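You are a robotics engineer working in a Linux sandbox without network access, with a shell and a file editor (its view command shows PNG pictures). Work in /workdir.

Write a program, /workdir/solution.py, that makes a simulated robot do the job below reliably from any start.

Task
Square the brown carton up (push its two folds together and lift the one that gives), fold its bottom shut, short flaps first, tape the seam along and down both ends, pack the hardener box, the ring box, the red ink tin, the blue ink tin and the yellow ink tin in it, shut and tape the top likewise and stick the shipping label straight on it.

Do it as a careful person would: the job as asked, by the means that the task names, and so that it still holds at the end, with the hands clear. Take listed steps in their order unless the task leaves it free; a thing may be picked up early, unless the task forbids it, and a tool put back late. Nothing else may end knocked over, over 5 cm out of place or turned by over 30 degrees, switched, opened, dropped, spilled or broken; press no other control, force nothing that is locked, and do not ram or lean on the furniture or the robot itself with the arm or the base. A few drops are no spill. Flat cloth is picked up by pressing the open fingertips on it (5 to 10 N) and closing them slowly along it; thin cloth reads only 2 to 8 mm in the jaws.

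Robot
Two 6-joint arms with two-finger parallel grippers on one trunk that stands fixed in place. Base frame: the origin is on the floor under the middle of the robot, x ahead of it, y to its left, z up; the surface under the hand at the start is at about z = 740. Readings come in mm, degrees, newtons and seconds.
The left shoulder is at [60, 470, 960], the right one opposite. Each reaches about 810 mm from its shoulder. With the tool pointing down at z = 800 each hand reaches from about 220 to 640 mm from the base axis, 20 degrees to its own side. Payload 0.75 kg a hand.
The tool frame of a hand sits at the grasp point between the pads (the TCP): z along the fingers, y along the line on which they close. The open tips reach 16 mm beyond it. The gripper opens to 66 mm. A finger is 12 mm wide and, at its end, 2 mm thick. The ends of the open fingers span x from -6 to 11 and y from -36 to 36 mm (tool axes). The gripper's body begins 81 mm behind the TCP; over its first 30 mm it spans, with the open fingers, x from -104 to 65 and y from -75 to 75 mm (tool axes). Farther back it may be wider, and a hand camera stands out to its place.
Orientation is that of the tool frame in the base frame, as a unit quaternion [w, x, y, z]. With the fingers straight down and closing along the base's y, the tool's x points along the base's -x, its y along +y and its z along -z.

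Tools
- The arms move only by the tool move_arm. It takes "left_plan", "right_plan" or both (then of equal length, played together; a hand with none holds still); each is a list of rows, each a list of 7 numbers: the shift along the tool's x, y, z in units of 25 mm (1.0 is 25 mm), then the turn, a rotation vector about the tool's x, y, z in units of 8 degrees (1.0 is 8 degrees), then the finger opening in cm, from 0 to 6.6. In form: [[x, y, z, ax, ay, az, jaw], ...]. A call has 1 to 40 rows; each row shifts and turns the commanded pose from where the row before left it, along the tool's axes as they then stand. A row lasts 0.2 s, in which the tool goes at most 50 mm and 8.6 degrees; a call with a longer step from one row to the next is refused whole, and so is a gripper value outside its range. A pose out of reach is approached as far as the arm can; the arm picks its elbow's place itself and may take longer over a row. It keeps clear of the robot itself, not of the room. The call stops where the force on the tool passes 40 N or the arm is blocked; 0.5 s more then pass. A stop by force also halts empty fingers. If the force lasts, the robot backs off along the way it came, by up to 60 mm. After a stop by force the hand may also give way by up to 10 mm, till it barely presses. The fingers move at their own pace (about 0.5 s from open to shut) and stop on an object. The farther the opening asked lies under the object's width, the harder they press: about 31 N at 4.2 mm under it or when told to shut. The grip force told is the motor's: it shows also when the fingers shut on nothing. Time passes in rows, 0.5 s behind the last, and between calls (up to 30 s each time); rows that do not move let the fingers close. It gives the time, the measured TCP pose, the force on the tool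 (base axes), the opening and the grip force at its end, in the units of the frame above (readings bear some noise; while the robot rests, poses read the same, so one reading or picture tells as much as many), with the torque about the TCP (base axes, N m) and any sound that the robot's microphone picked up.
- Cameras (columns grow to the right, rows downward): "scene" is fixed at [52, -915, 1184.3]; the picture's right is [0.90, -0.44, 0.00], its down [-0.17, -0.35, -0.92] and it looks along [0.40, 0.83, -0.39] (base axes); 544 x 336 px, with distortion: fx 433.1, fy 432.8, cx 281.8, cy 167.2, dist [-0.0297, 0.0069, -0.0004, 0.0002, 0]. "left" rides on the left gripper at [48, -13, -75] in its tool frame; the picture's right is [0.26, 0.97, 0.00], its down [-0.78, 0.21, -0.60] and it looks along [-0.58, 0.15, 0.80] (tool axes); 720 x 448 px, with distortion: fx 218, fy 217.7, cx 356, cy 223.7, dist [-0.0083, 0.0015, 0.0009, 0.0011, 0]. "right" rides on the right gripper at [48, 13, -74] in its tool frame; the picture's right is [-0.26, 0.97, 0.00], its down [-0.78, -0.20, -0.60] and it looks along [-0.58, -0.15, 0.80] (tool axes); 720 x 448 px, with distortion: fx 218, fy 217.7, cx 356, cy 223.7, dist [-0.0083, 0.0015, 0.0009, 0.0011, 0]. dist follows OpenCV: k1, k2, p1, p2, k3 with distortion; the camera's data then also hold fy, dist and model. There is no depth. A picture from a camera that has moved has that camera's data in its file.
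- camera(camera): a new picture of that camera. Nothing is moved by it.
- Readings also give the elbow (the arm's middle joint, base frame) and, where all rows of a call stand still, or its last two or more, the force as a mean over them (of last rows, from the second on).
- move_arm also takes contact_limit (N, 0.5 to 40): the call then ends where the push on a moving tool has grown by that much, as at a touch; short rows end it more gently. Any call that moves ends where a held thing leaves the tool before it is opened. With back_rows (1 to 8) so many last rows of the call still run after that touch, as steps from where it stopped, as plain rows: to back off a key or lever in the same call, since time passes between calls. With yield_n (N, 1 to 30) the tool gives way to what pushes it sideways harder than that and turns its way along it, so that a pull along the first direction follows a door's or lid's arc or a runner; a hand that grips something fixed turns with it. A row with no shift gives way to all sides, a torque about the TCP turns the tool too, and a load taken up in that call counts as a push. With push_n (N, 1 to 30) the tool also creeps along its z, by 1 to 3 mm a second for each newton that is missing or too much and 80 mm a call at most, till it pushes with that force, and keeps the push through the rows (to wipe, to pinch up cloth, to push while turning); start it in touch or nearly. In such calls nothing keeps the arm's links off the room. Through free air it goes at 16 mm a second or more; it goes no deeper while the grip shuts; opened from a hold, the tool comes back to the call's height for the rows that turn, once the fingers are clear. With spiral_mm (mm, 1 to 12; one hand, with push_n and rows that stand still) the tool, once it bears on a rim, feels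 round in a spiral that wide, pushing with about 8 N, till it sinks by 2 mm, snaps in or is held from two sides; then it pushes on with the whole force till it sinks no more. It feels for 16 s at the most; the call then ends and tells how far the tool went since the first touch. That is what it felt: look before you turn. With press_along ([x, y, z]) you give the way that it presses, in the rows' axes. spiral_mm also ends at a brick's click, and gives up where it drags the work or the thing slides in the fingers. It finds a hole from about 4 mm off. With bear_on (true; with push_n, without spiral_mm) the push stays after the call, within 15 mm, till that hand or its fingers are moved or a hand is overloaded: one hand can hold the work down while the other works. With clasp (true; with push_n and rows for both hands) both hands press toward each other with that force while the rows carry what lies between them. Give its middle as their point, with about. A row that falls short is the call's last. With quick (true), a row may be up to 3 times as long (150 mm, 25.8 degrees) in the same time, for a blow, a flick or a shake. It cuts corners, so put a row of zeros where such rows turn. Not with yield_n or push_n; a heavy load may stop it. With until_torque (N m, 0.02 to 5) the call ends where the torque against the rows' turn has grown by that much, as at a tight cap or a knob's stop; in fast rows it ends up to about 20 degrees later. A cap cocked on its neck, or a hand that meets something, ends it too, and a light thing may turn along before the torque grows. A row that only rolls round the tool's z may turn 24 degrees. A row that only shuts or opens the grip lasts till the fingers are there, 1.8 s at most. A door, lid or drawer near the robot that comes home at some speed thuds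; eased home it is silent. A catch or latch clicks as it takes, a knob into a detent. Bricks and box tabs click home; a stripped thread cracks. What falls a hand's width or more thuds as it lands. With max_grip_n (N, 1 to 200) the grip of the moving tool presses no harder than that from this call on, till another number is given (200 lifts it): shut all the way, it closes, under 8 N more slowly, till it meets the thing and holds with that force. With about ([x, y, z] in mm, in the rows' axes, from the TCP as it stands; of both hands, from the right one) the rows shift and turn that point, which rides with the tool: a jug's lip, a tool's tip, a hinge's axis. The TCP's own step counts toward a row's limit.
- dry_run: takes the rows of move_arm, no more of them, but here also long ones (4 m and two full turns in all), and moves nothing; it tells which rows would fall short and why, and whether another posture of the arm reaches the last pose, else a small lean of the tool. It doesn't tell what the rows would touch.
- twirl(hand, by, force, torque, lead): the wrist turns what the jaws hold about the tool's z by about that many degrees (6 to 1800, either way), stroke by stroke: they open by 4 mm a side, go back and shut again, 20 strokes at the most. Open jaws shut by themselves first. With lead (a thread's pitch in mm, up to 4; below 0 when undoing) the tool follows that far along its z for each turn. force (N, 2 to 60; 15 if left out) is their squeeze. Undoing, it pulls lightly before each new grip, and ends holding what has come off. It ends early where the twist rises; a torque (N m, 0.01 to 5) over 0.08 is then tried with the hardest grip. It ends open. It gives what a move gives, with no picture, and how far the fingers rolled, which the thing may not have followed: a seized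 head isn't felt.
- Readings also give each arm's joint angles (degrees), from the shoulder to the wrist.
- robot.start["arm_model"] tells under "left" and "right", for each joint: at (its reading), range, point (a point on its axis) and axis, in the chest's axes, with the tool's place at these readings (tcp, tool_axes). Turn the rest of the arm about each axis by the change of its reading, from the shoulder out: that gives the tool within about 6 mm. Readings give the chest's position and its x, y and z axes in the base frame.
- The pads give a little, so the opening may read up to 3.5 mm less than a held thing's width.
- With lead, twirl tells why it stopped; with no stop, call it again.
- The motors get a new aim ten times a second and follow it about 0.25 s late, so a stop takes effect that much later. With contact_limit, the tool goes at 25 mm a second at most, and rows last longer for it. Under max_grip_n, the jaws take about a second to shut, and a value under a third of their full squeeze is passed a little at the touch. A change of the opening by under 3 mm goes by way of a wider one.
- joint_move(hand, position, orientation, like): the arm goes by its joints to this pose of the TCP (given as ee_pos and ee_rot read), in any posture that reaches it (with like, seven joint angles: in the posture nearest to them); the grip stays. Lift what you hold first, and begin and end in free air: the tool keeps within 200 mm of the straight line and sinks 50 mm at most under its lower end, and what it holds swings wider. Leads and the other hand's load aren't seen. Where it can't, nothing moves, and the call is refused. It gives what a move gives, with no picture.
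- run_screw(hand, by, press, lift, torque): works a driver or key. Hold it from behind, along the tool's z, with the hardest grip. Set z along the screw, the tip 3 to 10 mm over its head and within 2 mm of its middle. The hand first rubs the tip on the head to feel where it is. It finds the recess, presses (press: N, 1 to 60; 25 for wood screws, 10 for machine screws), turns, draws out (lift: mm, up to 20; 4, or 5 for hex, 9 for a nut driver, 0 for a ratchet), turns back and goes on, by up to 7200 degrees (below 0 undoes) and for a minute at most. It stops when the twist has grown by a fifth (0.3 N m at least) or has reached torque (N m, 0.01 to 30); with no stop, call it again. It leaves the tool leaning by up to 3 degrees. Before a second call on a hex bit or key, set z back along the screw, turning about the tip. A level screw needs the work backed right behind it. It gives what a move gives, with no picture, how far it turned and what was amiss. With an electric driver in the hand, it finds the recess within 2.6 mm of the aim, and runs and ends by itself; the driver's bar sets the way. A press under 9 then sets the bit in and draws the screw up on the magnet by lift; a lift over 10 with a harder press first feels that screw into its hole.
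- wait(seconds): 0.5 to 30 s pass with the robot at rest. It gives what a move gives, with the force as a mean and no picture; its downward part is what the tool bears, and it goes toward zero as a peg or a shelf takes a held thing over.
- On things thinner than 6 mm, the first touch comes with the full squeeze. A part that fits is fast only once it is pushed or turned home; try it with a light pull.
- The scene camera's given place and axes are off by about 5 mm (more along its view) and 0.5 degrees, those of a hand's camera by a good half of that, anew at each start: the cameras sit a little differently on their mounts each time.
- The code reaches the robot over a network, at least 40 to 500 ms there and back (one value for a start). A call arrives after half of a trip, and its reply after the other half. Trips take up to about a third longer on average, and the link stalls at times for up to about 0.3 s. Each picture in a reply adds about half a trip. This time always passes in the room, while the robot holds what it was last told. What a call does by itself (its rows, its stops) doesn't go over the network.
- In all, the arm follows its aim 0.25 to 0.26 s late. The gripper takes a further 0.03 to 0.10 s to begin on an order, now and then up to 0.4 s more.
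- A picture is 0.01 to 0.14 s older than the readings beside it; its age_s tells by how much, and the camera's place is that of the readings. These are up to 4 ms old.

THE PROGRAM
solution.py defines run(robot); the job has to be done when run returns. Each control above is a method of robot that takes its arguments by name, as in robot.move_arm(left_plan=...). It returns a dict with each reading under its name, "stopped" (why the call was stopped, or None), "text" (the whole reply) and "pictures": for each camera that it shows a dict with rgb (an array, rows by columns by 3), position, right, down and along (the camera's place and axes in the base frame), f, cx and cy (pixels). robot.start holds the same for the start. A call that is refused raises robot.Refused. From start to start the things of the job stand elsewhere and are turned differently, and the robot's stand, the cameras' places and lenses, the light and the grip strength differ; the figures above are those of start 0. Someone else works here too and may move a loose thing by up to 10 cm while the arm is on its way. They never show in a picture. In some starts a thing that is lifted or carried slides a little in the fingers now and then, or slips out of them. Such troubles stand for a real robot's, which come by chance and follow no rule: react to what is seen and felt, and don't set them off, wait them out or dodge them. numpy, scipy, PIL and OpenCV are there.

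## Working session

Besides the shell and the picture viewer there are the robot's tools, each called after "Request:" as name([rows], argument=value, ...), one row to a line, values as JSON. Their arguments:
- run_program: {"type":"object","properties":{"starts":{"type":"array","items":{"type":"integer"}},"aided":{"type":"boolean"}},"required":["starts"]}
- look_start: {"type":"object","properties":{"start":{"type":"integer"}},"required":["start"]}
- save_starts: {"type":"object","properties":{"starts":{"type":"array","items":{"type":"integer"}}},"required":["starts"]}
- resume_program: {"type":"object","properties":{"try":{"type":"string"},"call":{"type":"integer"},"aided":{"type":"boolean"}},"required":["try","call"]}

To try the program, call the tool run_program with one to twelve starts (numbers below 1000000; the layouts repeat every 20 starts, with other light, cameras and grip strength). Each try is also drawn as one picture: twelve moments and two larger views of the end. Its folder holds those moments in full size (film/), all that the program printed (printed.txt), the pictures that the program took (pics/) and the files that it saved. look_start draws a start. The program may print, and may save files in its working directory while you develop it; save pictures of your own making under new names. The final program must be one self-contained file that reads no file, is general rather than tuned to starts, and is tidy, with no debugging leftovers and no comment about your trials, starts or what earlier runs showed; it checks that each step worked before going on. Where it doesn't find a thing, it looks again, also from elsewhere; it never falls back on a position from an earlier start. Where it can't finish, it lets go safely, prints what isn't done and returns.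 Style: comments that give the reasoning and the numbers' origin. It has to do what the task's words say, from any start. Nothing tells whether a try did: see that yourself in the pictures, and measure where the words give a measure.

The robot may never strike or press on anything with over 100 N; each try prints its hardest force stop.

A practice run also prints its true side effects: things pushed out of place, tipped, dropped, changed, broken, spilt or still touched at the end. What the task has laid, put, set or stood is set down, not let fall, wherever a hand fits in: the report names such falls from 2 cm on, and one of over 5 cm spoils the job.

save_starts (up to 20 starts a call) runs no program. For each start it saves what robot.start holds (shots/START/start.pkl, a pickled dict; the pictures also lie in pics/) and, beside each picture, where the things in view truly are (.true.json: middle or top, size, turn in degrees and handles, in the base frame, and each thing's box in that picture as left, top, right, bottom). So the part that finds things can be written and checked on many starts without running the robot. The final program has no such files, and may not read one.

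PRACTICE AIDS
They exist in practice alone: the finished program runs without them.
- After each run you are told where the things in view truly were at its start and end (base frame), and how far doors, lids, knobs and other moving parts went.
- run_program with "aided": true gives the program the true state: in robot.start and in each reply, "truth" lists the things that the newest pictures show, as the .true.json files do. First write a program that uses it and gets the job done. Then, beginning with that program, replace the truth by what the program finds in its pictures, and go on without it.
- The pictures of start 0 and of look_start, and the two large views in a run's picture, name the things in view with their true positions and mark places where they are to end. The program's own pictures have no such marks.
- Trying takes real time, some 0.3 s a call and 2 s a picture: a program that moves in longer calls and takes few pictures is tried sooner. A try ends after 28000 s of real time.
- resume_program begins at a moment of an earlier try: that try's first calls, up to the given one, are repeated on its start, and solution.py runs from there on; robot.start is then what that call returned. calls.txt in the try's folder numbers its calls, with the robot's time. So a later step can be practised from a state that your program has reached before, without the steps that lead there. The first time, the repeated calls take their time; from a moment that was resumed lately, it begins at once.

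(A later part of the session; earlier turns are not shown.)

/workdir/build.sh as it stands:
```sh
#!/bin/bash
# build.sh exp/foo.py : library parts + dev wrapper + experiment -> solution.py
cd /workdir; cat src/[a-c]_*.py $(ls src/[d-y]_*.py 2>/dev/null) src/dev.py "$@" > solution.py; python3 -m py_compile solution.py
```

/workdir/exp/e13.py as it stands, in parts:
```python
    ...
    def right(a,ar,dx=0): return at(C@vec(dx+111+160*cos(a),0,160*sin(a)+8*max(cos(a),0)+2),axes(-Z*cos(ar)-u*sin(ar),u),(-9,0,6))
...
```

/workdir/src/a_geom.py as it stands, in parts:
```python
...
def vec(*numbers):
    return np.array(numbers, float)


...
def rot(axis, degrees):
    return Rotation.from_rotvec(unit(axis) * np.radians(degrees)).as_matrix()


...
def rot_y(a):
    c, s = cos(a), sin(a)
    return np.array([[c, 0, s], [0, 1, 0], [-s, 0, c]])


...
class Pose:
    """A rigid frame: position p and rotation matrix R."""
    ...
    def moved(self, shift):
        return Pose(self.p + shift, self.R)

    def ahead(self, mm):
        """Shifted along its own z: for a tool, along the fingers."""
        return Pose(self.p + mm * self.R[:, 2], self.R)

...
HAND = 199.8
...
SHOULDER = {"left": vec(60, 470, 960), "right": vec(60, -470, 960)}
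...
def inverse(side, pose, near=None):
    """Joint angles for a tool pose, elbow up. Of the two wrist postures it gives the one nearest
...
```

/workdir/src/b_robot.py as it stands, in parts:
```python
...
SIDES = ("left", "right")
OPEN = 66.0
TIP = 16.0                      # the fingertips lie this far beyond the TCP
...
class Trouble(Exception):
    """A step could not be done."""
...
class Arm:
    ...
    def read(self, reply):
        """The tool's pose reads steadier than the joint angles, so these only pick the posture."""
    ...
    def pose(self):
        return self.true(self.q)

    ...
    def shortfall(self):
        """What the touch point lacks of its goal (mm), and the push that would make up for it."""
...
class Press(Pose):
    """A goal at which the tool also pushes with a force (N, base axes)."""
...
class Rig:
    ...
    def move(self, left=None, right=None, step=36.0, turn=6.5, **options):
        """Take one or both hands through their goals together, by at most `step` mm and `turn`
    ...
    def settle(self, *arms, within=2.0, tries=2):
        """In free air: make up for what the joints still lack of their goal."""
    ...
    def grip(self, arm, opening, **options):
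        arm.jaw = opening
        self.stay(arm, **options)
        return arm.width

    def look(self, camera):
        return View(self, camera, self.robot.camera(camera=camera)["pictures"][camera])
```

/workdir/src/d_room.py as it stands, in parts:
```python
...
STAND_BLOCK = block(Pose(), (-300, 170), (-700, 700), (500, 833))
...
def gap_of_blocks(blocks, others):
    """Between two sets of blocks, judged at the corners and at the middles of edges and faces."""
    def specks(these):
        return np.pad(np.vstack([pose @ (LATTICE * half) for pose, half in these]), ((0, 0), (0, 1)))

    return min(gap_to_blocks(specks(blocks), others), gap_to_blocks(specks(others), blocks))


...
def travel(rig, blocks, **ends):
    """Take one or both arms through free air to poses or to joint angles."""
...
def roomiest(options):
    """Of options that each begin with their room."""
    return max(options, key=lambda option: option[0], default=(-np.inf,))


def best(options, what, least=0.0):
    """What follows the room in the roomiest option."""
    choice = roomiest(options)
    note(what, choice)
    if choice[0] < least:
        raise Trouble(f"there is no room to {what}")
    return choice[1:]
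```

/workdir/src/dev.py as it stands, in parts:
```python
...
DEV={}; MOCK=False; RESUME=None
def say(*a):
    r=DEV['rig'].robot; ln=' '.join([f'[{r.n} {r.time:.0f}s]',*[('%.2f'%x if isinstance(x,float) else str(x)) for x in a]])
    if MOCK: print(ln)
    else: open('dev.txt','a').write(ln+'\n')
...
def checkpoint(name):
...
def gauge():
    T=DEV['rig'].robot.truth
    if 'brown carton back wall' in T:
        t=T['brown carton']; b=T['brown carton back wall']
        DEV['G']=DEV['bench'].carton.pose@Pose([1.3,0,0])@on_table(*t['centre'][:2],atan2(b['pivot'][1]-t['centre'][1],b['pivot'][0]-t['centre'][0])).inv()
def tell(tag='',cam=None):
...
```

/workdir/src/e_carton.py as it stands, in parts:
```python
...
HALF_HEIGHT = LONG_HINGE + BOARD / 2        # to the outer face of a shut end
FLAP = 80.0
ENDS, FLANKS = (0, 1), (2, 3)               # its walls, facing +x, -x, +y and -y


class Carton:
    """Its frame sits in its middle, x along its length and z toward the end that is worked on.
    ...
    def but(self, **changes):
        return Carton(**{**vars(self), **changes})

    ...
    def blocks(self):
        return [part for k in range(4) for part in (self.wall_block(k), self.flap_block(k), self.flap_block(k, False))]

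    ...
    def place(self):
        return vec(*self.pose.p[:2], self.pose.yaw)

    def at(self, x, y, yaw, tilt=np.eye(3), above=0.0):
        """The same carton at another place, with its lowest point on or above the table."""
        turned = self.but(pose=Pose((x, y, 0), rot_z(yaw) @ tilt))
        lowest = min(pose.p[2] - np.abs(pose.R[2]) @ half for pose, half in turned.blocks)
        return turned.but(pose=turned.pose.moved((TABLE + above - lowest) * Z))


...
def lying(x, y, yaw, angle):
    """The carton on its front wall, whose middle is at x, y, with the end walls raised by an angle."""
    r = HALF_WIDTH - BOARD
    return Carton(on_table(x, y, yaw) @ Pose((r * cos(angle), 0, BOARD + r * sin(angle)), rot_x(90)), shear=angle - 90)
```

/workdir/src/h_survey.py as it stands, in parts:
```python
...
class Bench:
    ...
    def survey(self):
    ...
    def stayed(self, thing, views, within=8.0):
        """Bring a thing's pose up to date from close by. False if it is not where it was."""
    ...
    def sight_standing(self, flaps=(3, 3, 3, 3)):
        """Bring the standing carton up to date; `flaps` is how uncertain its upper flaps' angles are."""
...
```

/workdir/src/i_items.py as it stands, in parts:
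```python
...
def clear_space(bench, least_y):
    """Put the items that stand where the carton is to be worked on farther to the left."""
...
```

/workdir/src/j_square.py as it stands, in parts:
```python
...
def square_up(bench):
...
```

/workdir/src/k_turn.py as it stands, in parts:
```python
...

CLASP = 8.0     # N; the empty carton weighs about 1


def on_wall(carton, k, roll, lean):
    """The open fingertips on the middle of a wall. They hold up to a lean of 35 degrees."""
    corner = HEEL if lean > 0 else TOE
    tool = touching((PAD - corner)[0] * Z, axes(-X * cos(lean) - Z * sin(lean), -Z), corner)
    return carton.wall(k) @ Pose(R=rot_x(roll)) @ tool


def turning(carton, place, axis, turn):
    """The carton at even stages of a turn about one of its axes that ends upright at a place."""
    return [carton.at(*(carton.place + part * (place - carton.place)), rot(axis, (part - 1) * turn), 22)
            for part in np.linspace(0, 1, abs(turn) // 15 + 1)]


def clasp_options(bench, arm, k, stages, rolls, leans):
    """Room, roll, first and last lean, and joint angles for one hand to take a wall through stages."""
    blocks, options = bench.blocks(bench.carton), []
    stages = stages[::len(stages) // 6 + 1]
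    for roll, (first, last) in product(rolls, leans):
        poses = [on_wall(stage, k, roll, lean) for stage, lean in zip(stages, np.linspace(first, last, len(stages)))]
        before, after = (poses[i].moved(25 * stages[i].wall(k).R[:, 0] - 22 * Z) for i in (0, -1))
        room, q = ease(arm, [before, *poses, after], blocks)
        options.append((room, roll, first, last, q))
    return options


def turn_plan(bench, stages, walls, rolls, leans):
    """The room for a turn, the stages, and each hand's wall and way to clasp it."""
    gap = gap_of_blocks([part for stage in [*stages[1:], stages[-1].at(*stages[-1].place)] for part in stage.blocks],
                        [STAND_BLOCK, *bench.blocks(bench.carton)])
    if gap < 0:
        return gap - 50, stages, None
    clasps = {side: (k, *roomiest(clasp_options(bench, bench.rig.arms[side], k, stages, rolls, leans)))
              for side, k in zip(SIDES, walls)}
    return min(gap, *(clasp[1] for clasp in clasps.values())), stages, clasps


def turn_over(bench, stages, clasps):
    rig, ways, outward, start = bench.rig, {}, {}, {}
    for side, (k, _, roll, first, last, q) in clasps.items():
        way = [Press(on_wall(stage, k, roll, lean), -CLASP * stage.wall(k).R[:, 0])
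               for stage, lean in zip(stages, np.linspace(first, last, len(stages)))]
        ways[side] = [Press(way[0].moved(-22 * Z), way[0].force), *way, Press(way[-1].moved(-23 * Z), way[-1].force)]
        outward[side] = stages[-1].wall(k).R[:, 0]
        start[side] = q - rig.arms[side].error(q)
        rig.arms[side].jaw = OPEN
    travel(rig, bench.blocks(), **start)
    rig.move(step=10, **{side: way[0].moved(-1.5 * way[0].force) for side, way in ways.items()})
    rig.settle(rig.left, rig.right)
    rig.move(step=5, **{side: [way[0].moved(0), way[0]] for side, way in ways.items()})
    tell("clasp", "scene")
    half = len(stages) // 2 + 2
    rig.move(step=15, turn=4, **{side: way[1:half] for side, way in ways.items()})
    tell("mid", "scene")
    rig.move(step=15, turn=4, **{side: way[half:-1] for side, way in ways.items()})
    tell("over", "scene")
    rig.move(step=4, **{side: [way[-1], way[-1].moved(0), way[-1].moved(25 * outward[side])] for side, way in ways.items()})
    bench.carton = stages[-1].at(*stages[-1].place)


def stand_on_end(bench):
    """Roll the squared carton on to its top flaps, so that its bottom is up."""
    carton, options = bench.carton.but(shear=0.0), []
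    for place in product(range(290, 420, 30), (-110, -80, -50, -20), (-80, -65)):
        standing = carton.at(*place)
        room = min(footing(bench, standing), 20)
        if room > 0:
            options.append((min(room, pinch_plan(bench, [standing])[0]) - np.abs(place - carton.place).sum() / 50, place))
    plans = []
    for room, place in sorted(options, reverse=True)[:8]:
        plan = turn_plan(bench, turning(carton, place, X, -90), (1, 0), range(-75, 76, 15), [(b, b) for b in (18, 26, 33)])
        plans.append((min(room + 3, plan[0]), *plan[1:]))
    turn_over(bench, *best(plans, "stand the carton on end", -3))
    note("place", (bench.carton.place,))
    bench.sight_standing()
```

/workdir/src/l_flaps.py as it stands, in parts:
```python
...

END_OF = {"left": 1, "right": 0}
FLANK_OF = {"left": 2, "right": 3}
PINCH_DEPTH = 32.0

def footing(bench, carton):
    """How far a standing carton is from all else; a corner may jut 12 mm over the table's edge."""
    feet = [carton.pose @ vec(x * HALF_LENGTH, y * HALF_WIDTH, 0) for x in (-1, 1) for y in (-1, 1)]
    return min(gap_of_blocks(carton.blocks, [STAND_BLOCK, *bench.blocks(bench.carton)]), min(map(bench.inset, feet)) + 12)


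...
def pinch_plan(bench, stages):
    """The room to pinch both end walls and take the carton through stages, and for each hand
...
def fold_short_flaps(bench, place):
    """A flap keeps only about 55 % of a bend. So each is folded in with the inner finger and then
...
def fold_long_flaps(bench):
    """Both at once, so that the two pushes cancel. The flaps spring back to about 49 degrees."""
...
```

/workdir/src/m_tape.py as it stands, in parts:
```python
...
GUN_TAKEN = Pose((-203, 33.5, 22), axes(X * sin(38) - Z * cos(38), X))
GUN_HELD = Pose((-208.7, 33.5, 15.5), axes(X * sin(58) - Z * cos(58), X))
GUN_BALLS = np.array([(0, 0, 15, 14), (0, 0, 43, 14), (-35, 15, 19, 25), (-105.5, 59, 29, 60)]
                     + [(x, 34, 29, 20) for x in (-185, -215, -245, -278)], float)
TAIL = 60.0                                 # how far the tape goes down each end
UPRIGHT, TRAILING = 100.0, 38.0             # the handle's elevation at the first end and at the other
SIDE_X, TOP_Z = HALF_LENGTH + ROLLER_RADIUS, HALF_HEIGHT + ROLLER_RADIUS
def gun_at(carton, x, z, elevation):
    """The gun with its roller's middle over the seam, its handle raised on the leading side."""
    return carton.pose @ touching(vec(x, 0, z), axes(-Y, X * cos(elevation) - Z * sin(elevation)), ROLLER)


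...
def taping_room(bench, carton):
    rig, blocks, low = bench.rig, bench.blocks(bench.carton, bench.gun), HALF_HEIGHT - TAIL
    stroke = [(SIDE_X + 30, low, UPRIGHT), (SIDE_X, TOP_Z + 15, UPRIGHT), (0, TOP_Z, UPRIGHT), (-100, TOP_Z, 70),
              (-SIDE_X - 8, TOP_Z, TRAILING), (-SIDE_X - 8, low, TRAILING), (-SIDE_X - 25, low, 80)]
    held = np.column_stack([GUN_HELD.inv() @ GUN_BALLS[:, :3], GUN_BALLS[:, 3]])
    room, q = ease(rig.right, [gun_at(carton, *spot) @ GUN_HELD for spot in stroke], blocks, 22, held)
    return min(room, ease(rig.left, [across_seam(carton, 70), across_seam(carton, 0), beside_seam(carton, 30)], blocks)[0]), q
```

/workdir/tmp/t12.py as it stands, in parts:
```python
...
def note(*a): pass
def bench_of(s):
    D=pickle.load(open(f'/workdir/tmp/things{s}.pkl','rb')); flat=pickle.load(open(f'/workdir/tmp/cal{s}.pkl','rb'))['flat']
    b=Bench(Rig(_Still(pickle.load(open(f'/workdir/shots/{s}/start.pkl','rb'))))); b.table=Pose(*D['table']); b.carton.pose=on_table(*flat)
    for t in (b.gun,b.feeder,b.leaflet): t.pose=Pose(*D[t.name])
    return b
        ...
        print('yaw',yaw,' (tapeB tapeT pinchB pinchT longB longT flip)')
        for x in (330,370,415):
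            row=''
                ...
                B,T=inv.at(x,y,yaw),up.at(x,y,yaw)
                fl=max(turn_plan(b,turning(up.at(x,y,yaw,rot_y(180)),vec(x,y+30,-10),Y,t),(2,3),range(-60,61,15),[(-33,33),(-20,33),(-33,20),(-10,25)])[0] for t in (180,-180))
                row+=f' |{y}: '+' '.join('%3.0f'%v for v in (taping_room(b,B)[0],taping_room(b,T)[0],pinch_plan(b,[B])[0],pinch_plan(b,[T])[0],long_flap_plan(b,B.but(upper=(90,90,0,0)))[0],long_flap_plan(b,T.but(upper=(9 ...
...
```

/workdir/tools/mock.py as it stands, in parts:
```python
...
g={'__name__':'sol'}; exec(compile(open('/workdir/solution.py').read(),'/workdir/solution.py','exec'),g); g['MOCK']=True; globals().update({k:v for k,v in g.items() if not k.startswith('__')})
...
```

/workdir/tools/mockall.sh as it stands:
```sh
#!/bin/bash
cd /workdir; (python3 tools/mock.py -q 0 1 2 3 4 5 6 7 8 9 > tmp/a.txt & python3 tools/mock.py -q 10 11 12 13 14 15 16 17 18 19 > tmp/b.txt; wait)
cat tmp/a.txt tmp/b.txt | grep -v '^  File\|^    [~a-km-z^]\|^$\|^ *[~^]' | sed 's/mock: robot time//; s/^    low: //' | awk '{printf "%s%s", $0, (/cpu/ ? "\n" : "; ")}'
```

```bash
cd /workdir; cat > tmp/t13.py <<'E'
__name__='x'; exec(open('/workdir/tmp/t12.py').read())
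b=bench_of(8); b.feeder.pose=None
inv=Carton(Pose()); up=Carton(Pose(),lower=(90,)*4); low=HALF_HEIGHT-TAIL
stroke = [(SIDE_X + 30, low, UPRIGHT), (SIDE_X, TOP_Z + 15, UPRIGHT), (0, TOP_Z, UPRIGHT), (0,TOP_Z,70),(-100, TOP_Z, 100),(-100, TOP_Z, 70),(-100, TOP_Z, 38),
              (-SIDE_X - 8, TOP_Z, TRAILING), (-SIDE_X - 8, low, TRAILING), (-SIDE_X - 8, low, 15), (-SIDE_X - 25, low, 80)]
for pl in ((370,-110,-30),(415,-110,-30),(415,-150,-25),(330,-110,-30)):
  for C in (inv.at(*pl),up.at(*pl)):
    P=[gun_at(C,*s)@GUN_HELD for s in stroke]
    print(pl,np.array([np.linalg.norm(p.ahead(-HAND).p-SHOULDER['right']) for p in P]).round())
C=inv.at(370,-110,-30); q=None
for s in stroke: q=inverse('right',gun_at(C,*s)@GUN_HELD,q); print(np.round(s),q.round())
for t in (180,-180):
  st=turning(up.at(370,-110,-30,rot_y(180)),vec(370,-80,-10),Y,t)
  for side,k in FLANK_OF.items():
    o=roomiest(clasp_options(b,b.rig.arms[side],k,st,range(-60,61,15),[(-33,33),(-20,33),(-33,20),(-10,25)])); print(t,side,o)
    S=st[::3]; q=o[-1]
    for s_,l in zip(S,np.linspace(o[2],o[3],len(S))): q=inverse(side,on_wall(s_,k,o[1],l),q); print('    ',q.round(),s_.pose.p.round())
E
python3 tmp/t13.py
```

```text
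(370, -110, -30) [575. 604. 540. 507. 514. 518. 528. 547. 520. 550. 478.]
(370, -110, -30) [542. 561. 494. 458. 466. 471. 498. 518. 501. 551. 436.]
(415, -110, -30) [613. 639. 570. 524. 538. 528. 524. 541. 514. 539. 489.]
(415, -110, -30) [583. 599. 527. 477. 493. 481. 494. 512. 495. 540. 449.]
(415, -150, -25) [623. 645. 565. 495. 521. 487. 460. 475. 444. 463. 447.]
(415, -150, -25) [593. 606. 521. 445. 474. 436. 426. 442. 422. 464. 402.]
(330, -110, -30) [541. 574. 515. 494. 495. 513. 534. 555. 528. 563. 470.]
(330, -110, -30) [507. 529. 467. 444. 444. 464. 504. 527. 510. 564. 428.]
[156.  -8. 100.] [ 18.  33.  48.  28.  81. -39.]
[126.  79. 100.] [ 20.  38.  20.  27. 100. -27.]
[  0.  64. 100.] [ 33.  13.  65.  22.  77. -24.]
[ 0. 64. 70.] [ 61.   4.  78. -19.  67.  -2.]
[-100.   64.  100.] [ 47.   6.  75.  16.  70. -12.]
[-100.   64.   70.] [ 76.   7.  74. -26.  73.  12.]
[-100.   64.   38.] [ 98.  23.  70. -59.  88.  25.]
[-134.   64.   38.] [101.  28.  62. -58.  92.  24.]
[-134.   -8.   38.] [101.  30.  73. -59.  85.  35.]
[-134.   -8.   15.] [107.  51.  61. -73.  98.  32.]
[-150.   -8.   80.] [ 74.   5.  87. -19.  59.  17.]
180 left (np.float64(-11.517661530048471), 0, -33, 33, array([ 78.9,  76.9,  11.2, -46.5, 130.5, -59.8]))
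     [ 78.  75.  11. -48. 131. -62.] [ 370. -110.  892.]
     [ 88.  78.  11. -78.  96. -44.] [ 370. -102.  932.]
     [  86.   51.   88. -108.   75.   52.] [370. -95. 876.]
     [  69.   32.  120. -154.   52.  121.] [370. -88. 877.]
     [ 39.  42.  93. -98. -48.  58.] [370. -80. 814.]
180 right (np.float64(-33.747163128081155), 45, -33, 20, array([ 47.3,  79.3,  11.2,  25.9, 154.1, -21.7]))
     [ 47.  78.  11.  27. 156. -21.] [ 370. -110.  892.]
     [ 39.  75.  11.  47. 155.  50.] [ 370. -102.  932.]
     [ 26.  85.  11.  77. 137. 121.] [370. -95. 876.]
     [ 14.  49.  93.  83.  95. 128.] [370. -88. 877.]
     [ 30.  36. 141. 144.  74. 135.] [370. -80. 814.]
-180 left (np.float64(-15.072722493159773), 45, -33, 33, array([  83.3,   79.3,   11.2,  115.7, -116.1,  152.4]))
     [  82.   78.   11.  115. -116.  150.] [ 370. -110.  892.]
     [  87.   76.   11.  106. -107.   92.] [ 370. -102.  932.]
     [ 86.  51.  89.  71. -75.  97.] [370. -95. 876.]
     [ 51.  40. 118. -27. -70. 100.] [370. -88. 877.]
     [  35.   58.   66. -109.  -78.  108.] [370. -80. 814.]
-180 right (np.float64(-28.118390675125823), 0, -33, 20, array([ 53.4,  76.7,  11.2, -10.7, 148.4, -12.8]))
     [ 53.  75.  11. -12. 150. -14.] [ 370. -110.  892.]
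     [ 35.  77.  11.  66. 149.  23.] [ 370. -102.  932.]
     [ 23.  86.  11.  84. 130. -10.] [370. -95. 876.]
     [ 16.  52.  81.  74. 100. -90.] [370. -88. 877.]
     [  23.   32.  134.  117.   63. -167.] [370. -80. 814.]
```

```bash
cd /workdir; python3 - <<'E'
p='src/k_turn.py'; s=open(p).read()
s=s.replace('''def turning(carton, place, axis, turn):
    """The carton at even stages of a turn about one of its axes that ends upright at a place."""
    return [carton.at(*(carton.place + part * (place - carton.place)), rot''','''def turning(carton, start, place, axis, turn):
    """The carton at even stages of a turn about one of its axes that ends upright at a place."""
    return [carton.at(*(start + part * (place - start)), rot''').replace("turning(carton, place, X, -90)","turning(carton, carton.place, place, X, -90)")
open(p,'w').write(s)
p='src/l_flaps.py'; s=open(p).read()
s=s.replace("jut 12 mm","jut 50 mm").replace("feet)) + 12","feet)) + 50")
open(p,'w').write(s)
p='src/m_tape.py'; s=open(p).read()
s=s.replace("UPRIGHT, TRAILING = 100.0, 38.0             # the handle's elevation at the first end and at the other","STEEP, UPRIGHT, TRAILING = 94.0, 78.0, 38.0  # the handle's elevation at the first end, on top and at the other end")
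s=s.replace("[(SIDE_X + 30, low, UPRIGHT), (SIDE_X, TOP_Z + 15, UPRIGHT), (0, TOP_Z, UPRIGHT), (-100, TOP_Z, 70),","[(SIDE_X + 25, low, STEEP), (SIDE_X, TOP_Z + 15, UPRIGHT), (0, TOP_Z, UPRIGHT), (-100, TOP_Z, 70),")
open(p,'w').write(s)
E
sed -i 's/turning(up.at(x,y,yaw,rot_y(180)),vec/turning(up,vec(x,y,yaw),vec/; s/for x in (330,370,415)/for x in (320,360,400)/' tmp/t12.py; python3 tmp/t12.py
```

```text
yaw -50  (tapeB tapeT pinchB pinchT longB longT flip)
320  |-30:  -5  -6  20  20  17  17   3 |-70:  -5  -6  20  20  17  17   3 |-110:  -5  -5  20  18  17  17  -0 |-150:  -5  -5  14  10  16  16 -10
360  |-30:  -5  -6  20  20  17  17   6 |-70:  -5  -6  20  20  17  17   5 |-110:  -5  -5  19  14  16  16   3 |-150:  -5  -5  -7   4  16  16  -9
400  |-30:  -5  -6  20  20  17  16   4 |-70:  -5  -5  20  17  16  16  -0 |-110:  -5  -5   9   8  16  16  -9 |-150:  -5  -5  -7  -9  16  10 -11
yaw -40  (tapeB tapeT pinchB pinchT longB longT flip)
320  |-30:  -5  -5  20  20  18  17   7 |-70:  -5  -5  20  20  18  17   5 |-110:  -5   4  20  19  17  17   5 |-150:  -5   4  18  12  17  17   5
360  |-30:  -5  -5  20  20  18  17   9 |-70:  -5  -5  20  20  17  17   9 |-110:  -5   7  19  15  17  17   8 |-150:  -5  -5  12   7  17  16   3
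400  |-30:  -5  -5  20  20  17  17   8 |-70:  -5  -5  20  18  17  17   5 |-110:  -5  -5  15  10  17  16   1 |-150:  -5  -5  -7   0  16  14  -4
yaw -30  (tapeB tapeT pinchB pinchT longB longT flip)
320  |-30:  -5  -2  20  20  18  17   7 |-70:  18  -2  20  20  18  17   7 |-110:  18  -2  20  19  18  17   7 |-150:  17  -2  18  14  17  17   9
360  |-30:  -5  11  20  20  18  17  19 |-70:  26  11  20  20  18  17  17 |-110:  19  11  19  17  17  17  14 |-150:  -5   6  15   9  17  17  10
400  |-30:  -5  14  19  19  18  17  15 |-70:  20  18  20  19  17  17  11 |-110:  -5   8  18  12  17  17   9 |-150:  -5  -5  -3   4  17  13   5
yaw -20  (tapeB tapeT pinchB pinchT longB longT flip)
320  |-30:  16 -14  20  16  18  17  15 |-70:  16 -14  20  16  18  18  15 |-110:  16 -14  20  16  18  18  15 |-150:  -5 -14  18  14  18  17  15
360  |-30:  -5   6  19  19  18  18  20 |-70:  18   6  20  20  18  18  20 |-110:  26   6  19  18  18  17  18 |-150:  -5   6  16  10  17  17  15
400  |-30:  -5  -5  18  17  18  18  18 |-70:  -5  17  19  19  18  17  16 |-110:  -5  17  18  14  17  17  14 |-150:  -5   6   8   5  17  16   9
```

```bash
cd /workdir; cat >> src/m_tape.py <<'E'


def taping_place(bench):
    options = []
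    for place in product(range(320, 410, 20), range(-120, -55, 15), (-22, -28, -34)):
        carton = bench.carton.at(*place)
        room = min(footing(bench, carton), taping_room(bench, carton)[0], pinch_plan(bench, [carton])[0] + 5)
        options.append((room - np.linalg.norm(place - vec(365, -85, -26)) / 15, vec(*place)))
    return best(options, "tape the carton", -5)[0]


def holds_gun(arm):
    return 15 < arm.width < 34


def take_gun(bench):
    rig, arm, gun = bench.rig, bench.rig.right, bench.gun
    for _ in range(5):
        arm.jaw = 50
        travel(rig, bench.blocks(), right=(gun.pose @ GUN_TAKEN).moved(90 * Z))
        if not bench.stayed(gun, [rig.look("right"), rig.look("scene")]):
            continue
        grasp = gun.pose @ GUN_TAKEN
        for height in (35, 0):
            rig.move(right=grasp.moved(height * Z), step=12)
            rig.settle(arm)
        rig.grip(arm, 0, max_grip_n=200)
        if holds_gun(arm):
            arm.load, arm.load_point = 4.0, GUN_HELD.inv() @ vec(-120, 45, 29)
            rig.move(right=grasp.moved(80 * Z), step=10)
            rig.move(right=grasp.moved(120 * Z))
            if holds_gun(arm):
                arm.held = np.column_stack([GUN_HELD.inv() @ GUN_BALLS[:, :3], GUN_BALLS[:, 3]])
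                return
        arm.load = 0.0
        rig.grip(arm, OPEN)
        rig.move(right=grasp.moved(120 * Z))
    raise Trouble("the tape gun could not be picked up")


def put_gun_back(bench):
    """Its head meets the table first, and it swings back in the jaws as the hand goes on down."""
    rig, arm, gun = bench.rig, bench.rig.right, bench.gun
    grasp = gun.pose @ GUN_TAKEN
    travel(rig, bench.blocks(gun), right=grasp.moved(115 * Z))
    rig.settle(arm)
    rig.move(right=grasp.moved(60 * Z), step=8)
    arm.load, arm.held, arm.touch_point = 0.0, None, TIP * Z
    rig.move(right=[grasp.moved(10 * Z), Press(grasp, -3 * Z)], step=8)
    tell("gun down", "scene")
    rig.grip(arm, 50)
    rig.move(right=arm.pose.moved(90 * Z), step=15)
    bench.stayed(gun, [rig.look("right"), rig.look("scene")])
E
cat >> src/dev.py <<'E'
def gshow(tag,cams='scene'):
    tell(tag,cams)
    if MOCK: return
    rig=DEV['rig']; g=rig.robot.truth['red tape gun']; P=rig.right.pose@GUN_HELD.inv()
    say('      gun err',P.inv()@(DEV['G']@vec(*g['centre']))-vec(-141.5,46,29),'lack',rig.right.shortfall()[0],[t for t in rig.robot.fresh if 'tape' in t['name'] and 'gun' not in t['name']])
E
cat > exp/p4.py <<'E'

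def main(bench):
    bench.survey(); gauge(); checkpoint('survey')
    clear_space(bench,200); checkpoint('clear')
    square_up(bench); checkpoint('square')
    stand_on_end(bench); checkpoint('stood')
    fold_short_flaps(bench,taping_place(bench)); bench.sight_standing((15,15,5,5)); checkpoint('short')
    fold_long_flaps(bench); bench.sight_standing((1,1,15,15)); checkpoint('long')
    take_gun(bench); gshow('gun','scene right'); checkpoint('gun')
E
./build.sh exp/p4.py; tools/mockall.sh | sed 's/take ring box [-0-9.]*; //g; s/slide the carton along [-0-9.]*; //'
```

```text
Traceback (most recent call last):; sol.Trouble: the tape gun could not be picked up; 0  282 s, 132 calls, 32 pics, cpu 9.1 s
Traceback (most recent call last):; sol.Trouble: the tape gun could not be picked up; 1  248 s, 116 calls, 31 pics, cpu 8.1 s
stand the carton on end 4.3; Traceback (most recent call last):; sol.Trouble: the tape gun could not be picked up; 2  268 s, 128 calls, 32 pics, cpu 7.7 s
Traceback (most recent call last):; sol.Trouble: the tape gun could not be picked up; 3  280 s, 128 calls, 32 pics, cpu 8.9 s
stand the carton on end 4.3; fold the short flaps -6.5; eback (most recent call last):; sol.Trouble: there is no room to fold the short flaps; 4  149 s, 62 calls, 15 pics, cpu 6.2 s
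Traceback (most recent call last):; sol.Trouble: the tape gun could not be picked up; 5  267 s, 128 calls, 32 pics, cpu 8.6 s
Traceback (most recent call last):; sol.Trouble: the tape gun could not be picked up; 6  274 s, 128 calls, 32 pics, cpu 9.5 s
stand the carton on end 4.3; fold the short flaps -6.5; eback (most recent call last):; sol.Trouble: there is no room to fold the short flaps; 7  186 s, 84 calls, 17 pics, cpu 6.9 s
Traceback (most recent call last):; sol.Trouble: the tape gun could not be picked up; 8  292 s, 139 calls, 33 pics, cpu 9.3 s
stand the carton on end 4.3; fold the short flaps -6.5; eback (most recent call last):; sol.Trouble: there is no room to fold the short flaps; 9  158 s, 62 calls, 15 pics, cpu 6.6 s
square the carton up 3.8; Traceback (most recent call last):; sol.Trouble: the tape gun could not be picked up; 10  254 s, 113 calls, 28 pics, cpu 8.2 s
Traceback (most recent call last):; sol.Trouble: the tape gun could not be picked up; 11  271 s, 128 calls, 32 pics, cpu 9.0 s
Traceback (most recent call last):; sol.Trouble: the tape gun could not be picked up; 12  250 s, 116 calls, 31 pics, cpu 7.6 s
stand the carton on end 4.3; fold the short flaps -6.5; eback (most recent call last):; sol.Trouble: there is no room to fold the short flaps; 13  190 s, 84 calls, 17 pics, cpu 6.7 s
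Traceback (most recent call last):; sol.Trouble: the tape gun could not be picked up; 14  232 s, 106 calls, 30 pics, cpu 7.7 s
stand the carton on end 4.3; Traceback (most recent call last):; sol.Trouble: the tape gun could not be picked up; 15  251 s, 117 calls, 31 pics, cpu 7.0 s
square the carton up 3.2; stand the carton on end 5.6; Traceback (most recent call last):; sol.Trouble: the tape gun could not be picked up; 16  263 s, 122 calls, 29 pics, cpu 8.8 s
Traceback (most recent call last):; sol.Trouble: the tape gun could not be picked up; 17  279 s, 128 calls, 32 pics, cpu 8.9 s
stand the carton on end 4.3; fold the short flaps -6.5; eback (most recent call last):; sol.Trouble: there is no room to fold the short flaps; 18  157 s, 63 calls, 15 pics, cpu 6.8 s
stand the carton on end 4.3; Traceback (most recent call last):; sol.Trouble: the tape gun could not be picked up; 19  248 s, 116 calls, 31 pics, cpu 7.2 s
```

```bash
cd /workdir; ls src runs | tail -22
cat > tools/mock_extra.py <<'E'
g['holds_gun']=lambda *a:True
E
python3 tools/mock.py 4 7 2 | grep -i "stand\|place\|short\|tape the\|square the"
```

```text
042_start0
042_start15
043_start0
044_start0
045_start0
046_start0

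src:
a_geom.py
b_robot.py
c_view.py
d_room.py
dev.py
e_carton.py
f_fit.py
g_things.py
h_survey.py
i_items.py
j_square.py
k_turn.py
l_flaps.py
m_tape.py
[37 61s]  . square the carton up 16.31
[65 118s]  . stand the carton on end 4.30
[71 137s]  . place [ 350. -110.  -80.]
[77 149s]  . tape the carton 24.76 [360. -90. -28.]
[77 149s]  . fold the short flaps -6.52
    fold_short_flaps(bench,taping_place(bench)); bench.sight_standing((15,15,5,5)); checkpoint('short')
  File "/workdir/solution.py", line 1690, in fold_short_flaps
    plan, = best([pinch_plan(bench, stages)], "fold the short flaps", -6)
sol.Trouble: there is no room to fold the short flaps
    fold_short_flaps(bench,taping_place(bench)); bench.sight_standing((15,15,5,5)); checkpoint('short')
  File "/workdir/solution.py", line 1690, in fold_short_flaps
    plan, = best([pinch_plan(bench, stages)], "fold the short flaps", -6)
sol.Trouble: there is no room to fold the short flaps
[61 97s]  . square the carton up 15.94
[89 153s]  . stand the carton on end 4.30
[95 174s]  . place [ 350. -110.  -80.]
[101 186s]  . tape the carton 24.76 [360. -90. -28.]
[101 186s]  . fold the short flaps -6.52
    fold_short_flaps(bench,taping_place(bench)); bench.sight_standing((15,15,5,5)); checkpoint('short')
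  File "/workdir/solution.py", line 1690, in fold_short_flaps
    plan, = best([pinch_plan(bench, stages)], "fold the short flaps", -6)
sol.Trouble: there is no room to fold the short flaps
    fold_short_flaps(bench,taping_place(bench)); bench.sight_standing((15,15,5,5)); checkpoint('short')
  File "/workdir/solution.py", line 1690, in fold_short_flaps
    plan, = best([pinch_plan(bench, stages)], "fold the short flaps", -6)
sol.Trouble: there is no room to fold the short flaps
[49 80s]  . square the carton up 16.71
[77 136s]  . stand the carton on end 4.30
[83 155s]  . place [350. -80. -80.]
[89 168s]  . tape the carton 24.76 [360. -90. -28.]
[89 168s]  . fold the short flaps 19.17
[103 196s] CHECKPOINT short wall=7
```

```bash
cd /workdir; cat > tmp/t13.py <<'E'
__name__='x'; exec(open('/workdir/tmp/t12.py').read())
b=bench_of(4)
for p0 in ((380,-120,-90),(340,-160,-90),(320,-180,-80)):
  c=b.carton=lying(*p0,90)
  for place in ((350,-110,-80),(350,-80,-65),(320,-50,-65),(350,-80,-50),(380,-50,-65),(320,-80,-50),(380,-80,-50)):
    place=vec(*place); st=c.at(*place)
    r=turn_plan(b,turning(c,c.place,place,X,-90),(1,0),range(-75,76,15),[(b_,b_) for b_ in (18,26,33)])
    print(p0,place,'foot %.0f pinch %.0f turn %.0f'%(footing(b,st),pinch_plan(b,[st,c.at(360,-90,-28)])[0],r[0]),r[2] and [(round(v[1]),v[2],v[3],v[5].round()) for v in r[2].values()])
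E
python3 tmp/t13.py
```

```text
(380, -120, -90) [ 350. -110.  -80.] foot 75 pinch -7 turn 18 [(30, 60, 26, array([ 44.,  36., 114., -46., -44., -10.])), (18, -30, 33, array([  8.,  32., 146., -53., -73., -63.]))]
(380, -120, -90) [350. -80. -65.] foot 57 pinch 20 turn 15 [(31, 75, 33, array([ 43.,  33., 110., -67., -34.,  23.])), (15, -15, 33, array([  8.,  40., 146., -49., -86., -82.]))]
(380, -120, -90) [320. -50. -65.] foot 27 pinch 20 turn 16 [(30, 60, 26, array([ 44.,  36., 114., -46., -44., -10.])), (16, -15, 26, array([  4.,  41., 142., -60., -85., -79.]))]
(380, -120, -90) [350. -80. -50.] foot 44 pinch 20 turn 5 [(31, 75, 33, array([ 43.,  33., 110., -67., -34.,  23.])), (5, 0, 26, array([  5.,  47., 140., -60., -94., -96.]))]
(380, -120, -90) [380. -50. -65.] foot 43 pinch 20 turn 12 [(30, 60, 26, array([ 44.,  36., 114., -46., -44., -10.])), (14, -15, 33, array([  8.,  40., 146., -49., -86., -82.]))]
(380, -120, -90) [320. -80. -50.] foot 14 pinch 20 turn 5 [(31, 75, 33, array([ 43.,  33., 110., -67., -34.,  23.])), (5, 0, 26, array([  5.,  47., 140., -60., -94., -96.]))]
(380, -120, -90) [380. -80. -50.] foot 74 pinch 20 turn 3 [(31, 75, 33, array([ 43.,  33., 110., -67., -34.,  23.])), (3, 0, 33, array([  9.,  48., 144., -49., -98., -99.]))]
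(340, -160, -90) [ 350. -110.  -80.] foot 75 pinch -7 turn 18 [(30, 60, 26, array([ 52.,  36., 113., -35., -41., -14.])), (18, -30, 33, array([ -3.,  32., 154., -62., -77., -70.]))]
(340, -160, -90) [350. -80. -65.] foot 57 pinch 20 turn 11 [(30, 75, 26, array([ 49.,  36., 110., -52., -39.,  12.])), (11, -15, 26, array([ -7.,  42., 149., -71., -87., -87.]))]
(340, -160, -90) [320. -50. -65.] foot 27 pinch 20 turn 12 [(30, 60, 26, array([ 52.,  36., 113., -35., -41., -14.])), (14, -15, 18, array([ -9.,  43., 143., -81., -86., -82.]))]
(340, -160, -90) [350. -80. -50.] foot 44 pinch 20 turn 0 [(30, 75, 26, array([ 49.,  36., 110., -52., -39.,  12.])), (0, 0, 18, array([ -9.,  47., 142., -81., -91., -99.]))]
(340, -160, -90) [380. -50. -65.] foot 43 pinch 20 turn 11 [(30, 60, 26, array([ 52.,  36., 113., -35., -41., -14.])), (11, -15, 26, array([ -7.,  42., 149., -71., -87., -87.]))]
(340, -160, -90) [320. -80. -50.] foot 14 pinch 20 turn 4 [(27, 60, 26, array([ 52.,  36., 113., -35., -41., -14.])), (4, -15, 33, array([ -3.,  42., 154., -60., -90., -91.]))]
(340, -160, -90) [380. -80. -50.] foot 74 pinch 20 turn -1 [(30, 75, 26, array([ 49.,  36., 110., -52., -39.,  12.])), (-1, 0, 26, array([  -7.,   49.,  147.,  -72.,  -95., -105.]))]
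(320, -180, -80) [ 350. -110.  -80.] foot 75 pinch -7 turn -53 None
(320, -180, -80) [350. -80. -65.] foot 57 pinch 20 turn -53 None
(320, -180, -80) [320. -50. -65.] foot 27 pinch 20 turn -53 None
(320, -180, -80) [350. -80. -50.] foot 44 pinch 20 turn -53 None
(320, -180, -80) [380. -50. -65.] foot 43 pinch 20 turn -53 None
(320, -180, -80) [320. -80. -50.] foot 14 pinch 20 turn -53 None
(320, -180, -80) [380. -80. -50.] foot 74 pinch 20 turn -53 None
```

```bash
cd /workdir; python3 - <<'E'
p='src/k_turn.py'; s=open(p).read()
a=s.index('def turning'); b=s.index('def clasp_options')
s=s[:a]+'''def turning(carton, start, place, axis, turn):
    """The carton at even stages of a turn about one of its axes that ends upright at a place.
    On the way it swerves from the robot's stand."""
    stages = []
    for part in np.linspace(0, 1, abs(turn) // 15 + 1):
        stage = carton.at(*(start + part * (place - start)), rot(axis, (part - 1) * turn), LIFT)
        while 0 < part < 1 and gap_of_blocks(stage.blocks, [STAND_BLOCK]) < 20:
            stage.pose = stage.pose.moved(4 * X)
        stages.append(stage)
    return stages


'''+s[b:]
s=s.replace("CLASP = 8.0     # N; the empty carton weighs about 1\n","CLASP = 8.0     # N; the empty carton weighs about 1\nLIFT = 22.0     # the arms hang up to 10 mm low when stretched\n")
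s=s.replace("- 22 * Z","- LIFT * Z").replace("moved(-22 * Z)","moved(-LIFT * Z)").replace("moved(-23 * Z)","moved(-LIFT * Z)")
a=s.index('def stand_on_end')
s=s[:a]+'''def stand_on_end(bench, next_place):
    """Roll the squared carton on to its top flaps, so that its bottom is up."""
    carton, options, plans = bench.carton.but(shear=0.0), [], []
    for place in product((320, 350, 380, 405), (-95, -75, -50), (-72, -62)):
        standing = carton.at(*place)
        room = min(footing(bench, standing), pinch_plan(bench, [standing, carton.at(*next_place)])[0])
        options.append((room - np.linalg.norm(place - vec(350, -70, -66)) / 15, place))
    for room, place in sorted(options, reverse=True)[:8]:
        plan = turn_plan(bench, turning(carton, carton.place, place, X, -90), END_OF,
                         range(-75, 76, 15), [(lean, lean) for lean in (18, 26, 33)])
        plans.append((min(room, plan[0]) + room / 10, *plan[1:]))
    turn_over(bench, *best(plans, "stand the carton on end", -3))
    note("place", (bench.carton.place,))
    bench.sight_standing()
'''
s=s.replace("for side, k in zip(SIDES, walls)}","for side, k in walls.items()}")
s=s.replace("options.append((room, roll, first, last, q))","options.append((min(room, 20) - abs(roll) / 30, roll, first, last, q))")
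open(p,'w').write(s)
p='src/l_flaps.py'; s=open(p).read()
s=s.replace('''END_OF = {"left": 1, "right": 0}
FLANK_OF = {"left": 2, "right": 3}
''','')
open(p,'w').write(s)
p='src/e_carton.py'; s=open(p).read()
s=s.replace('''facing +x, -x, +y and -y
''','''facing +x, -x, +y and -y
END_OF = {"left": 1, "right": 0}            # the walls on each hand's side
FLANK_OF = {"left": 2, "right": 3}
''')
open(p,'w').write(s)
E
sed -i 's/stand_on_end(bench); /place=taping_place(bench); stand_on_end(bench,place); /; s/fold_short_flaps(bench,taping_place(bench))/fold_short_flaps(bench,place)/' exp/p4.py
./build.sh exp/p4.py; tools/mockall.sh | sed 's/take ring box [-0-9.]*; //g; s/slide the carton along [-0-9.]*; //'
```

```text
0  250 s, 107 calls, 24 pics, cpu 9.5 s
1  217 s, 92 calls, 23 pics, cpu 8.7 s
2  236 s, 104 calls, 24 pics, cpu 9.5 s
3  243 s, 103 calls, 24 pics, cpu 9.9 s
4  218 s, 93 calls, 23 pics, cpu 8.9 s
5  236 s, 104 calls, 24 pics, cpu 9.2 s
6  236 s, 104 calls, 24 pics, cpu 9.7 s
7  255 s, 115 calls, 25 pics, cpu 9.6 s
8  260 s, 114 calls, 25 pics, cpu 9.6 s
9  227 s, 93 calls, 23 pics, cpu 8.8 s
square the carton up 3.8; 10  224 s, 89 calls, 20 pics, cpu 9.0 s
11  241 s, 104 calls, 24 pics, cpu 9.6 s
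12  221 s, 93 calls, 23 pics, cpu 8.9 s
13  258 s, 115 calls, 25 pics, cpu 10.0 s
14  202 s, 82 calls, 22 pics, cpu 8.5 s
stand the carton on end 5.5; 15  218 s, 92 calls, 23 pics, cpu 8.7 s
square the carton up 3.2; 16  234 s, 98 calls, 21 pics, cpu 9.7 s
17  247 s, 103 calls, 24 pics, cpu 9.3 s
18  220 s, 93 calls, 23 pics, cpu 8.8 s
19  218 s, 93 calls, 23 pics, cpu 8.4 s
```

Request:
run_program(starts=[14,10], aided=true)

```text
start 14: the program ran to its end; ended at 257 s after 150 calls; force stops 6, the hardest at 48 N; side effects: none; picture: runs/047_start14/film.png
truly, at the start (base frame, mm): brown carton middle [430.0, -120.0, 742.0], turned -90.0 degrees; hardener box middle [532.0, 246.0, 756.0], turned 84.0 degrees; brown carton inside top [385.0, -120.0, 823.0], turned -90.0 degrees; ring box middle [452.0, 120.0, 752.0], turned -109.0 degrees; ink tin middle [364.0, 134.0, 760.0], turned 41.0 degrees; ink tin middle [356.0, 317.0, 760.0], turned -73.0 degrees; ink tin middle [320.0, 224.0, 760.0], turned -2.0 degrees; shipping label middle [570.0, 110.0, 815.0], turned -90.0 degrees; brown carton left bottom flap middle [343.0, -90.0, 748.0], turned to 0.0 degrees (shut 90.0, open 0.0); brown carton front bottom flap middle [339.0, -120.0, 742.0], turned to 0.0 degrees (shut 90.0, open 0.0); brown carton left wall middle [430.0, -90.0, 748.0], turned to 2.0 degrees (shut 90.0, open 0.0); brown carton back bottom flap middle [339.0, -280.0, 751.0], turned to 0.0 degrees (shut 90.0, open 0.0); label feeder middle [596.0, 110.0, 777.0], turned -90.0 degrees; brown carton left top flap middle [517.0, -90.0, 748.0], turned to 0.0 degrees (shut 90.0, open 0.0); brown carton back wall middle [430.0, -280.0, 751.0], turned to 178.0 degrees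 (shut 90.0, open 0.0); brown carton front top flap middle [521.0, -120.0, 742.0], turned to 0.0 degrees (shut 90.0, open 0.0)
truly, at the end (base frame, mm): brown carton middle [377.0, 64.0, 742.0], turned -87.0 degrees; hardener box middle [532.0, 246.0, 756.0], turned 84.0 degrees; brown carton inside top [332.0, 61.0, 823.0], turned -87.0 degrees; ring box middle [476.0, 384.0, 752.0], turned -109.0 degrees; ink tin middle [432.0, 233.0, 760.0], turned 41.0 degrees; ink tin middle [356.0, 317.0, 760.0], turned -73.0 degrees; ink tin middle [340.0, 199.0, 760.0], turned -1.0 degrees; shipping label middle [570.0, 110.0, 815.0], turned -90.0 degrees; brown carton back wall middle [384.0, -74.0, 826.0], turned to 149.6 degrees (shut 90.0, open 0.0); brown carton right wall middle [387.0, -116.0, 783.0], turned to 30.4 degrees (shut 90.0, open 0.0); brown carton back bottom flap middle [293.0, -79.0, 826.0], turned to 0.1 degrees (shut 90.0, open 0.0); brown carton back top flap middle [476.0, -69.0, 826.0], turned to 0.1 degrees (shut 90.0, open 0.0); brown carton right bottom flap middle [299.0, -121.0, 782.0], turned to 0.1 degrees (shut 90.0, open 0.0); brown carton right top flap middle [474.0, -111.0, 783.0], turned to 0.3 degrees (shut 90.0, open 0.0); brown carton left wall middle [374.0, 106.0, 786.0], turned to 30.4 degrees (shut 90.0, open 0.0); brown carton front bottom flap middle [285.0, 59.0, 742.0], turned to 0.8 degrees (shut 90.0, open 0.0)
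truly, parts that move: brown carton left bottom flap turns from 90 (shut) to 0 (open) degrees: 0 at the start, 0 to 0.1 on the way, 0.1 at the end; brown carton front bottom flap turns from 90 (shut) to 0 (open) degrees: 0 at the start, 0 to 1 on the way, 0.8 at the end; brown carton left wall turns from 90 (shut) to 0 (open) degrees: 2 at the start, 2 to 93.2 on the way, 30.4 at the end; brown carton back bottom flap turns from 90 (shut) to 0 (open) degrees: 0 at the start, 0 to 0.1 on the way, 0.1 at the end; brown carton left top flap turns from 90 (shut) to 0 (open) degrees: 0 at the start, 0 to 0.2 on the way, 0.2 at the end; brown carton back wall turns from 90 (shut) to 0 (open) degrees: 178 at the start, 86.8 to 178 on the way, 149.6 at the end; brown carton front top flap turns from 90 (shut) to 0 (open) degrees: 0 at the start, 0 to 0.8 on the way, 0.8 at the end; brown carton back top flap turns from 90 (shut) to 0 (open) degrees: 0 at the start, 0 to 0.1 on the way, 0.1 at the end
e')
    ~~~~~~~~~^^^^^^^
  File "solution.py", line 1554, in square_up
    raise_walls(rig, frame, angle, min(3 * failures, 6))
    ~~~~~~~~~~~^^^^^^^^^^^^^^^^^^^^^^^^^^^^^^^^^^^^^^^^^
  File "solution.py", line 1534, in raise_walls
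    rig.move(right=[Press(at_right_fold(flat, over), -3 * Z) for over in (105, 120, OVERBENT + 1)], step=8)
    ~~~~~~~~^^^^^^^^^^^^^^^^^^^^^^^^^^^^^^^^^^^^^^^^^^^^^^^^^^^^^^^^^^^^^^^^^^^^^^^^^^^^^^^^^^^^^^^^^^^^^^^
  File "solution.py", line 358, in move
    raise Trouble(f"the {arm.side} arm does not reach {forward(arm.side, worst).p.round()} ({worst.round()})")
<run_path>.Trouble: the right arm does not reach [356.  50. 864.] ([ 60.  69.  11.   1. 100. -31.])

start 10: the program ran to its end; ended at 262 s after 129 calls; force stops 1, the hardest at 45 N; side effects: sp carton right bottom is still touched; picture: runs/047_start10/film.png
truly, at the start (base frame, mm): brown carton middle [330.0, -170.0, 742.0], turned -90.0 degrees; hardener box middle [348.0, 116.0, 756.0], turned -146.0 degrees; brown carton inside top [285.0, -170.0, 823.0], turned -90.0 degrees; ring box middle [369.0, 6.0, 752.0], turned 91.0 degrees; ink tin middle [268.0, -17.0, 760.0], turned 133.0 degrees; ink tin middle [274.0, 257.0, 760.0], turned -174.0 degrees; ink tin middle [398.0, 222.0, 760.0], turned 64.0 degrees; shipping label middle [470.0, 60.0, 815.0], turned -90.0 degrees; brown carton left wall middle [330.0, -140.0, 748.0], turned to 2.0 degrees (shut 90.0, open 0.0); brown carton left bottom flap middle [243.0, -140.0, 748.0], turned to 0.0 degrees (shut 90.0, open 0.0); brown carton left top flap middle [417.0, -140.0, 748.0], turned to 0.0 degrees (shut 90.0, open 0.0); brown carton front bottom flap middle [239.0, -170.0, 742.0], turned to 0.0 degrees (shut 90.0, open 0.0); brown carton front top flap middle [421.0, -170.0, 742.0], turned to 0.0 degrees (shut 90.0, open 0.0); label feeder middle [496.0, 60.0, 777.0], turned -90.0 degrees; brown carton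 back wall middle [330.0, -330.0, 751.0], turned to 178.0 degrees (shut 90.0, open 0.0); brown carton back bottom flap middle [239.0, -330.0, 751.0], turned to 0.0 degrees (shut 90.0, open 0.0)
truly, at the end (base frame, mm): brown carton middle [318.0, -114.0, 742.0], turned -99.0 degrees; hardener box middle [391.0, 338.0, 756.0], turned -146.0 degrees; ring box middle [523.0, 339.0, 752.0], turned 91.0 degrees; ink tin middle [511.0, 219.0, 760.0], turned 133.0 degrees; ink tin middle [274.0, 257.0, 760.0], turned -174.0 degrees; ink tin middle [398.0, 222.0, 760.0], turned 64.0 degrees; shipping label middle [470.0, 60.0, 815.0], turned -90.0 degrees; brown carton left bottom flap middle [251.0, 14.0, 824.0], turned to 0.0 degrees (shut 90.0, open 0.0); brown carton left wall middle [337.0, 0.0, 824.0], turned to 92.1 degrees (shut 90.0, open 0.0); brown carton left top flap middle [422.0, -20.0, 824.0], turned to 7.7 degrees (shut 90.0, open 0.0); brown carton back bottom flap middle [229.0, -93.0, 905.0], turned to 0.0 degrees (shut 90.0, open 0.0); label feeder middle [496.0, 60.0, 777.0], turned -90.0 degrees; brown carton back wall middle [319.0, -108.0, 905.0], turned to 87.9 degrees (shut 90.0, open 0.0); carton leaflet middle [729.0, -270.0, 873.0], turned -90.0 degrees; brown carton front bottom flap middle [228.0, -99.0, 743.0], turned to 1.2 degrees (shut 90.0, open 0.0); brown carton back top flap middle [409.0, -123.0, 906.0], turned to -1.2 degrees (shut 90.0, open 0.0)
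truly, parts that move: brown carton left wall turns from 90 (shut) to 0 (open) degrees: 2 at the start, 2 to 135 on the way, 92.1 at the end; brown carton left bottom flap turns from 90 (shut) to 0 (open) degrees: 0 at the start, 0 to 0 on the way, 0 at the end; brown carton left top flap turns from 90 (shut) to 0 (open) degrees: 0 at the start, 0 to 7.8 on the way, 7.7 at the end; brown carton front bottom flap turns from 90 (shut) to 0 (open) degrees: 0 at the start, 0 to 1.3 on the way, 1.2 at the end; brown carton front top flap turns from 90 (shut) to 0 (open) degrees: 0 at the start, 0 to 0.5 on the way, 0.1 at the end; brown carton back wall turns from 90 (shut) to 0 (open) degrees: 178 at the start, 45 to 178 on the way, 87.9 at the end; brown carton back bottom flap turns from 90 (shut) to 0 (open) degrees: 0 at the start, 0 to 0 on the way, 0 at the end; brown carton back top flap turns from 90 (shut) to 0 (open) degrees: 0 at the start, -13.4 to 0 on the way, -1.2 at the end
n(DEV['bench'])
         ~~~~^^^^^^^^^^^^^^
  File "solution.py", line 1955, in main
    place=taping_place(bench); stand_on_end(bench,place); checkpoint('stood')
                               ~~~~~~~~~~~~^^^^^^^^^^^^^
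  File "solution.py", line 1650, in stand_on_end
    turn_over(bench, *best(plans, "stand the carton on end", -3))
    ~~~~~~~~~^^^^^^^^^^^^^^^^^^^^^^^^^^^^^^^^^^^^^^^^^^^^^^^^^^^^
  File "solution.py", line 1625, in turn_over
    travel(rig, bench.blocks(), **start)
    ~~~~~~^^^^^^^^^^^^^^^^^^^^^^^^^^^^^^
  File "solution.py", line 708, in travel
    raise Trouble(f"an arm was stopped on its way ({stopped})")
<run_path>.Trouble: an arm was stopped on its way (out of reach)
```

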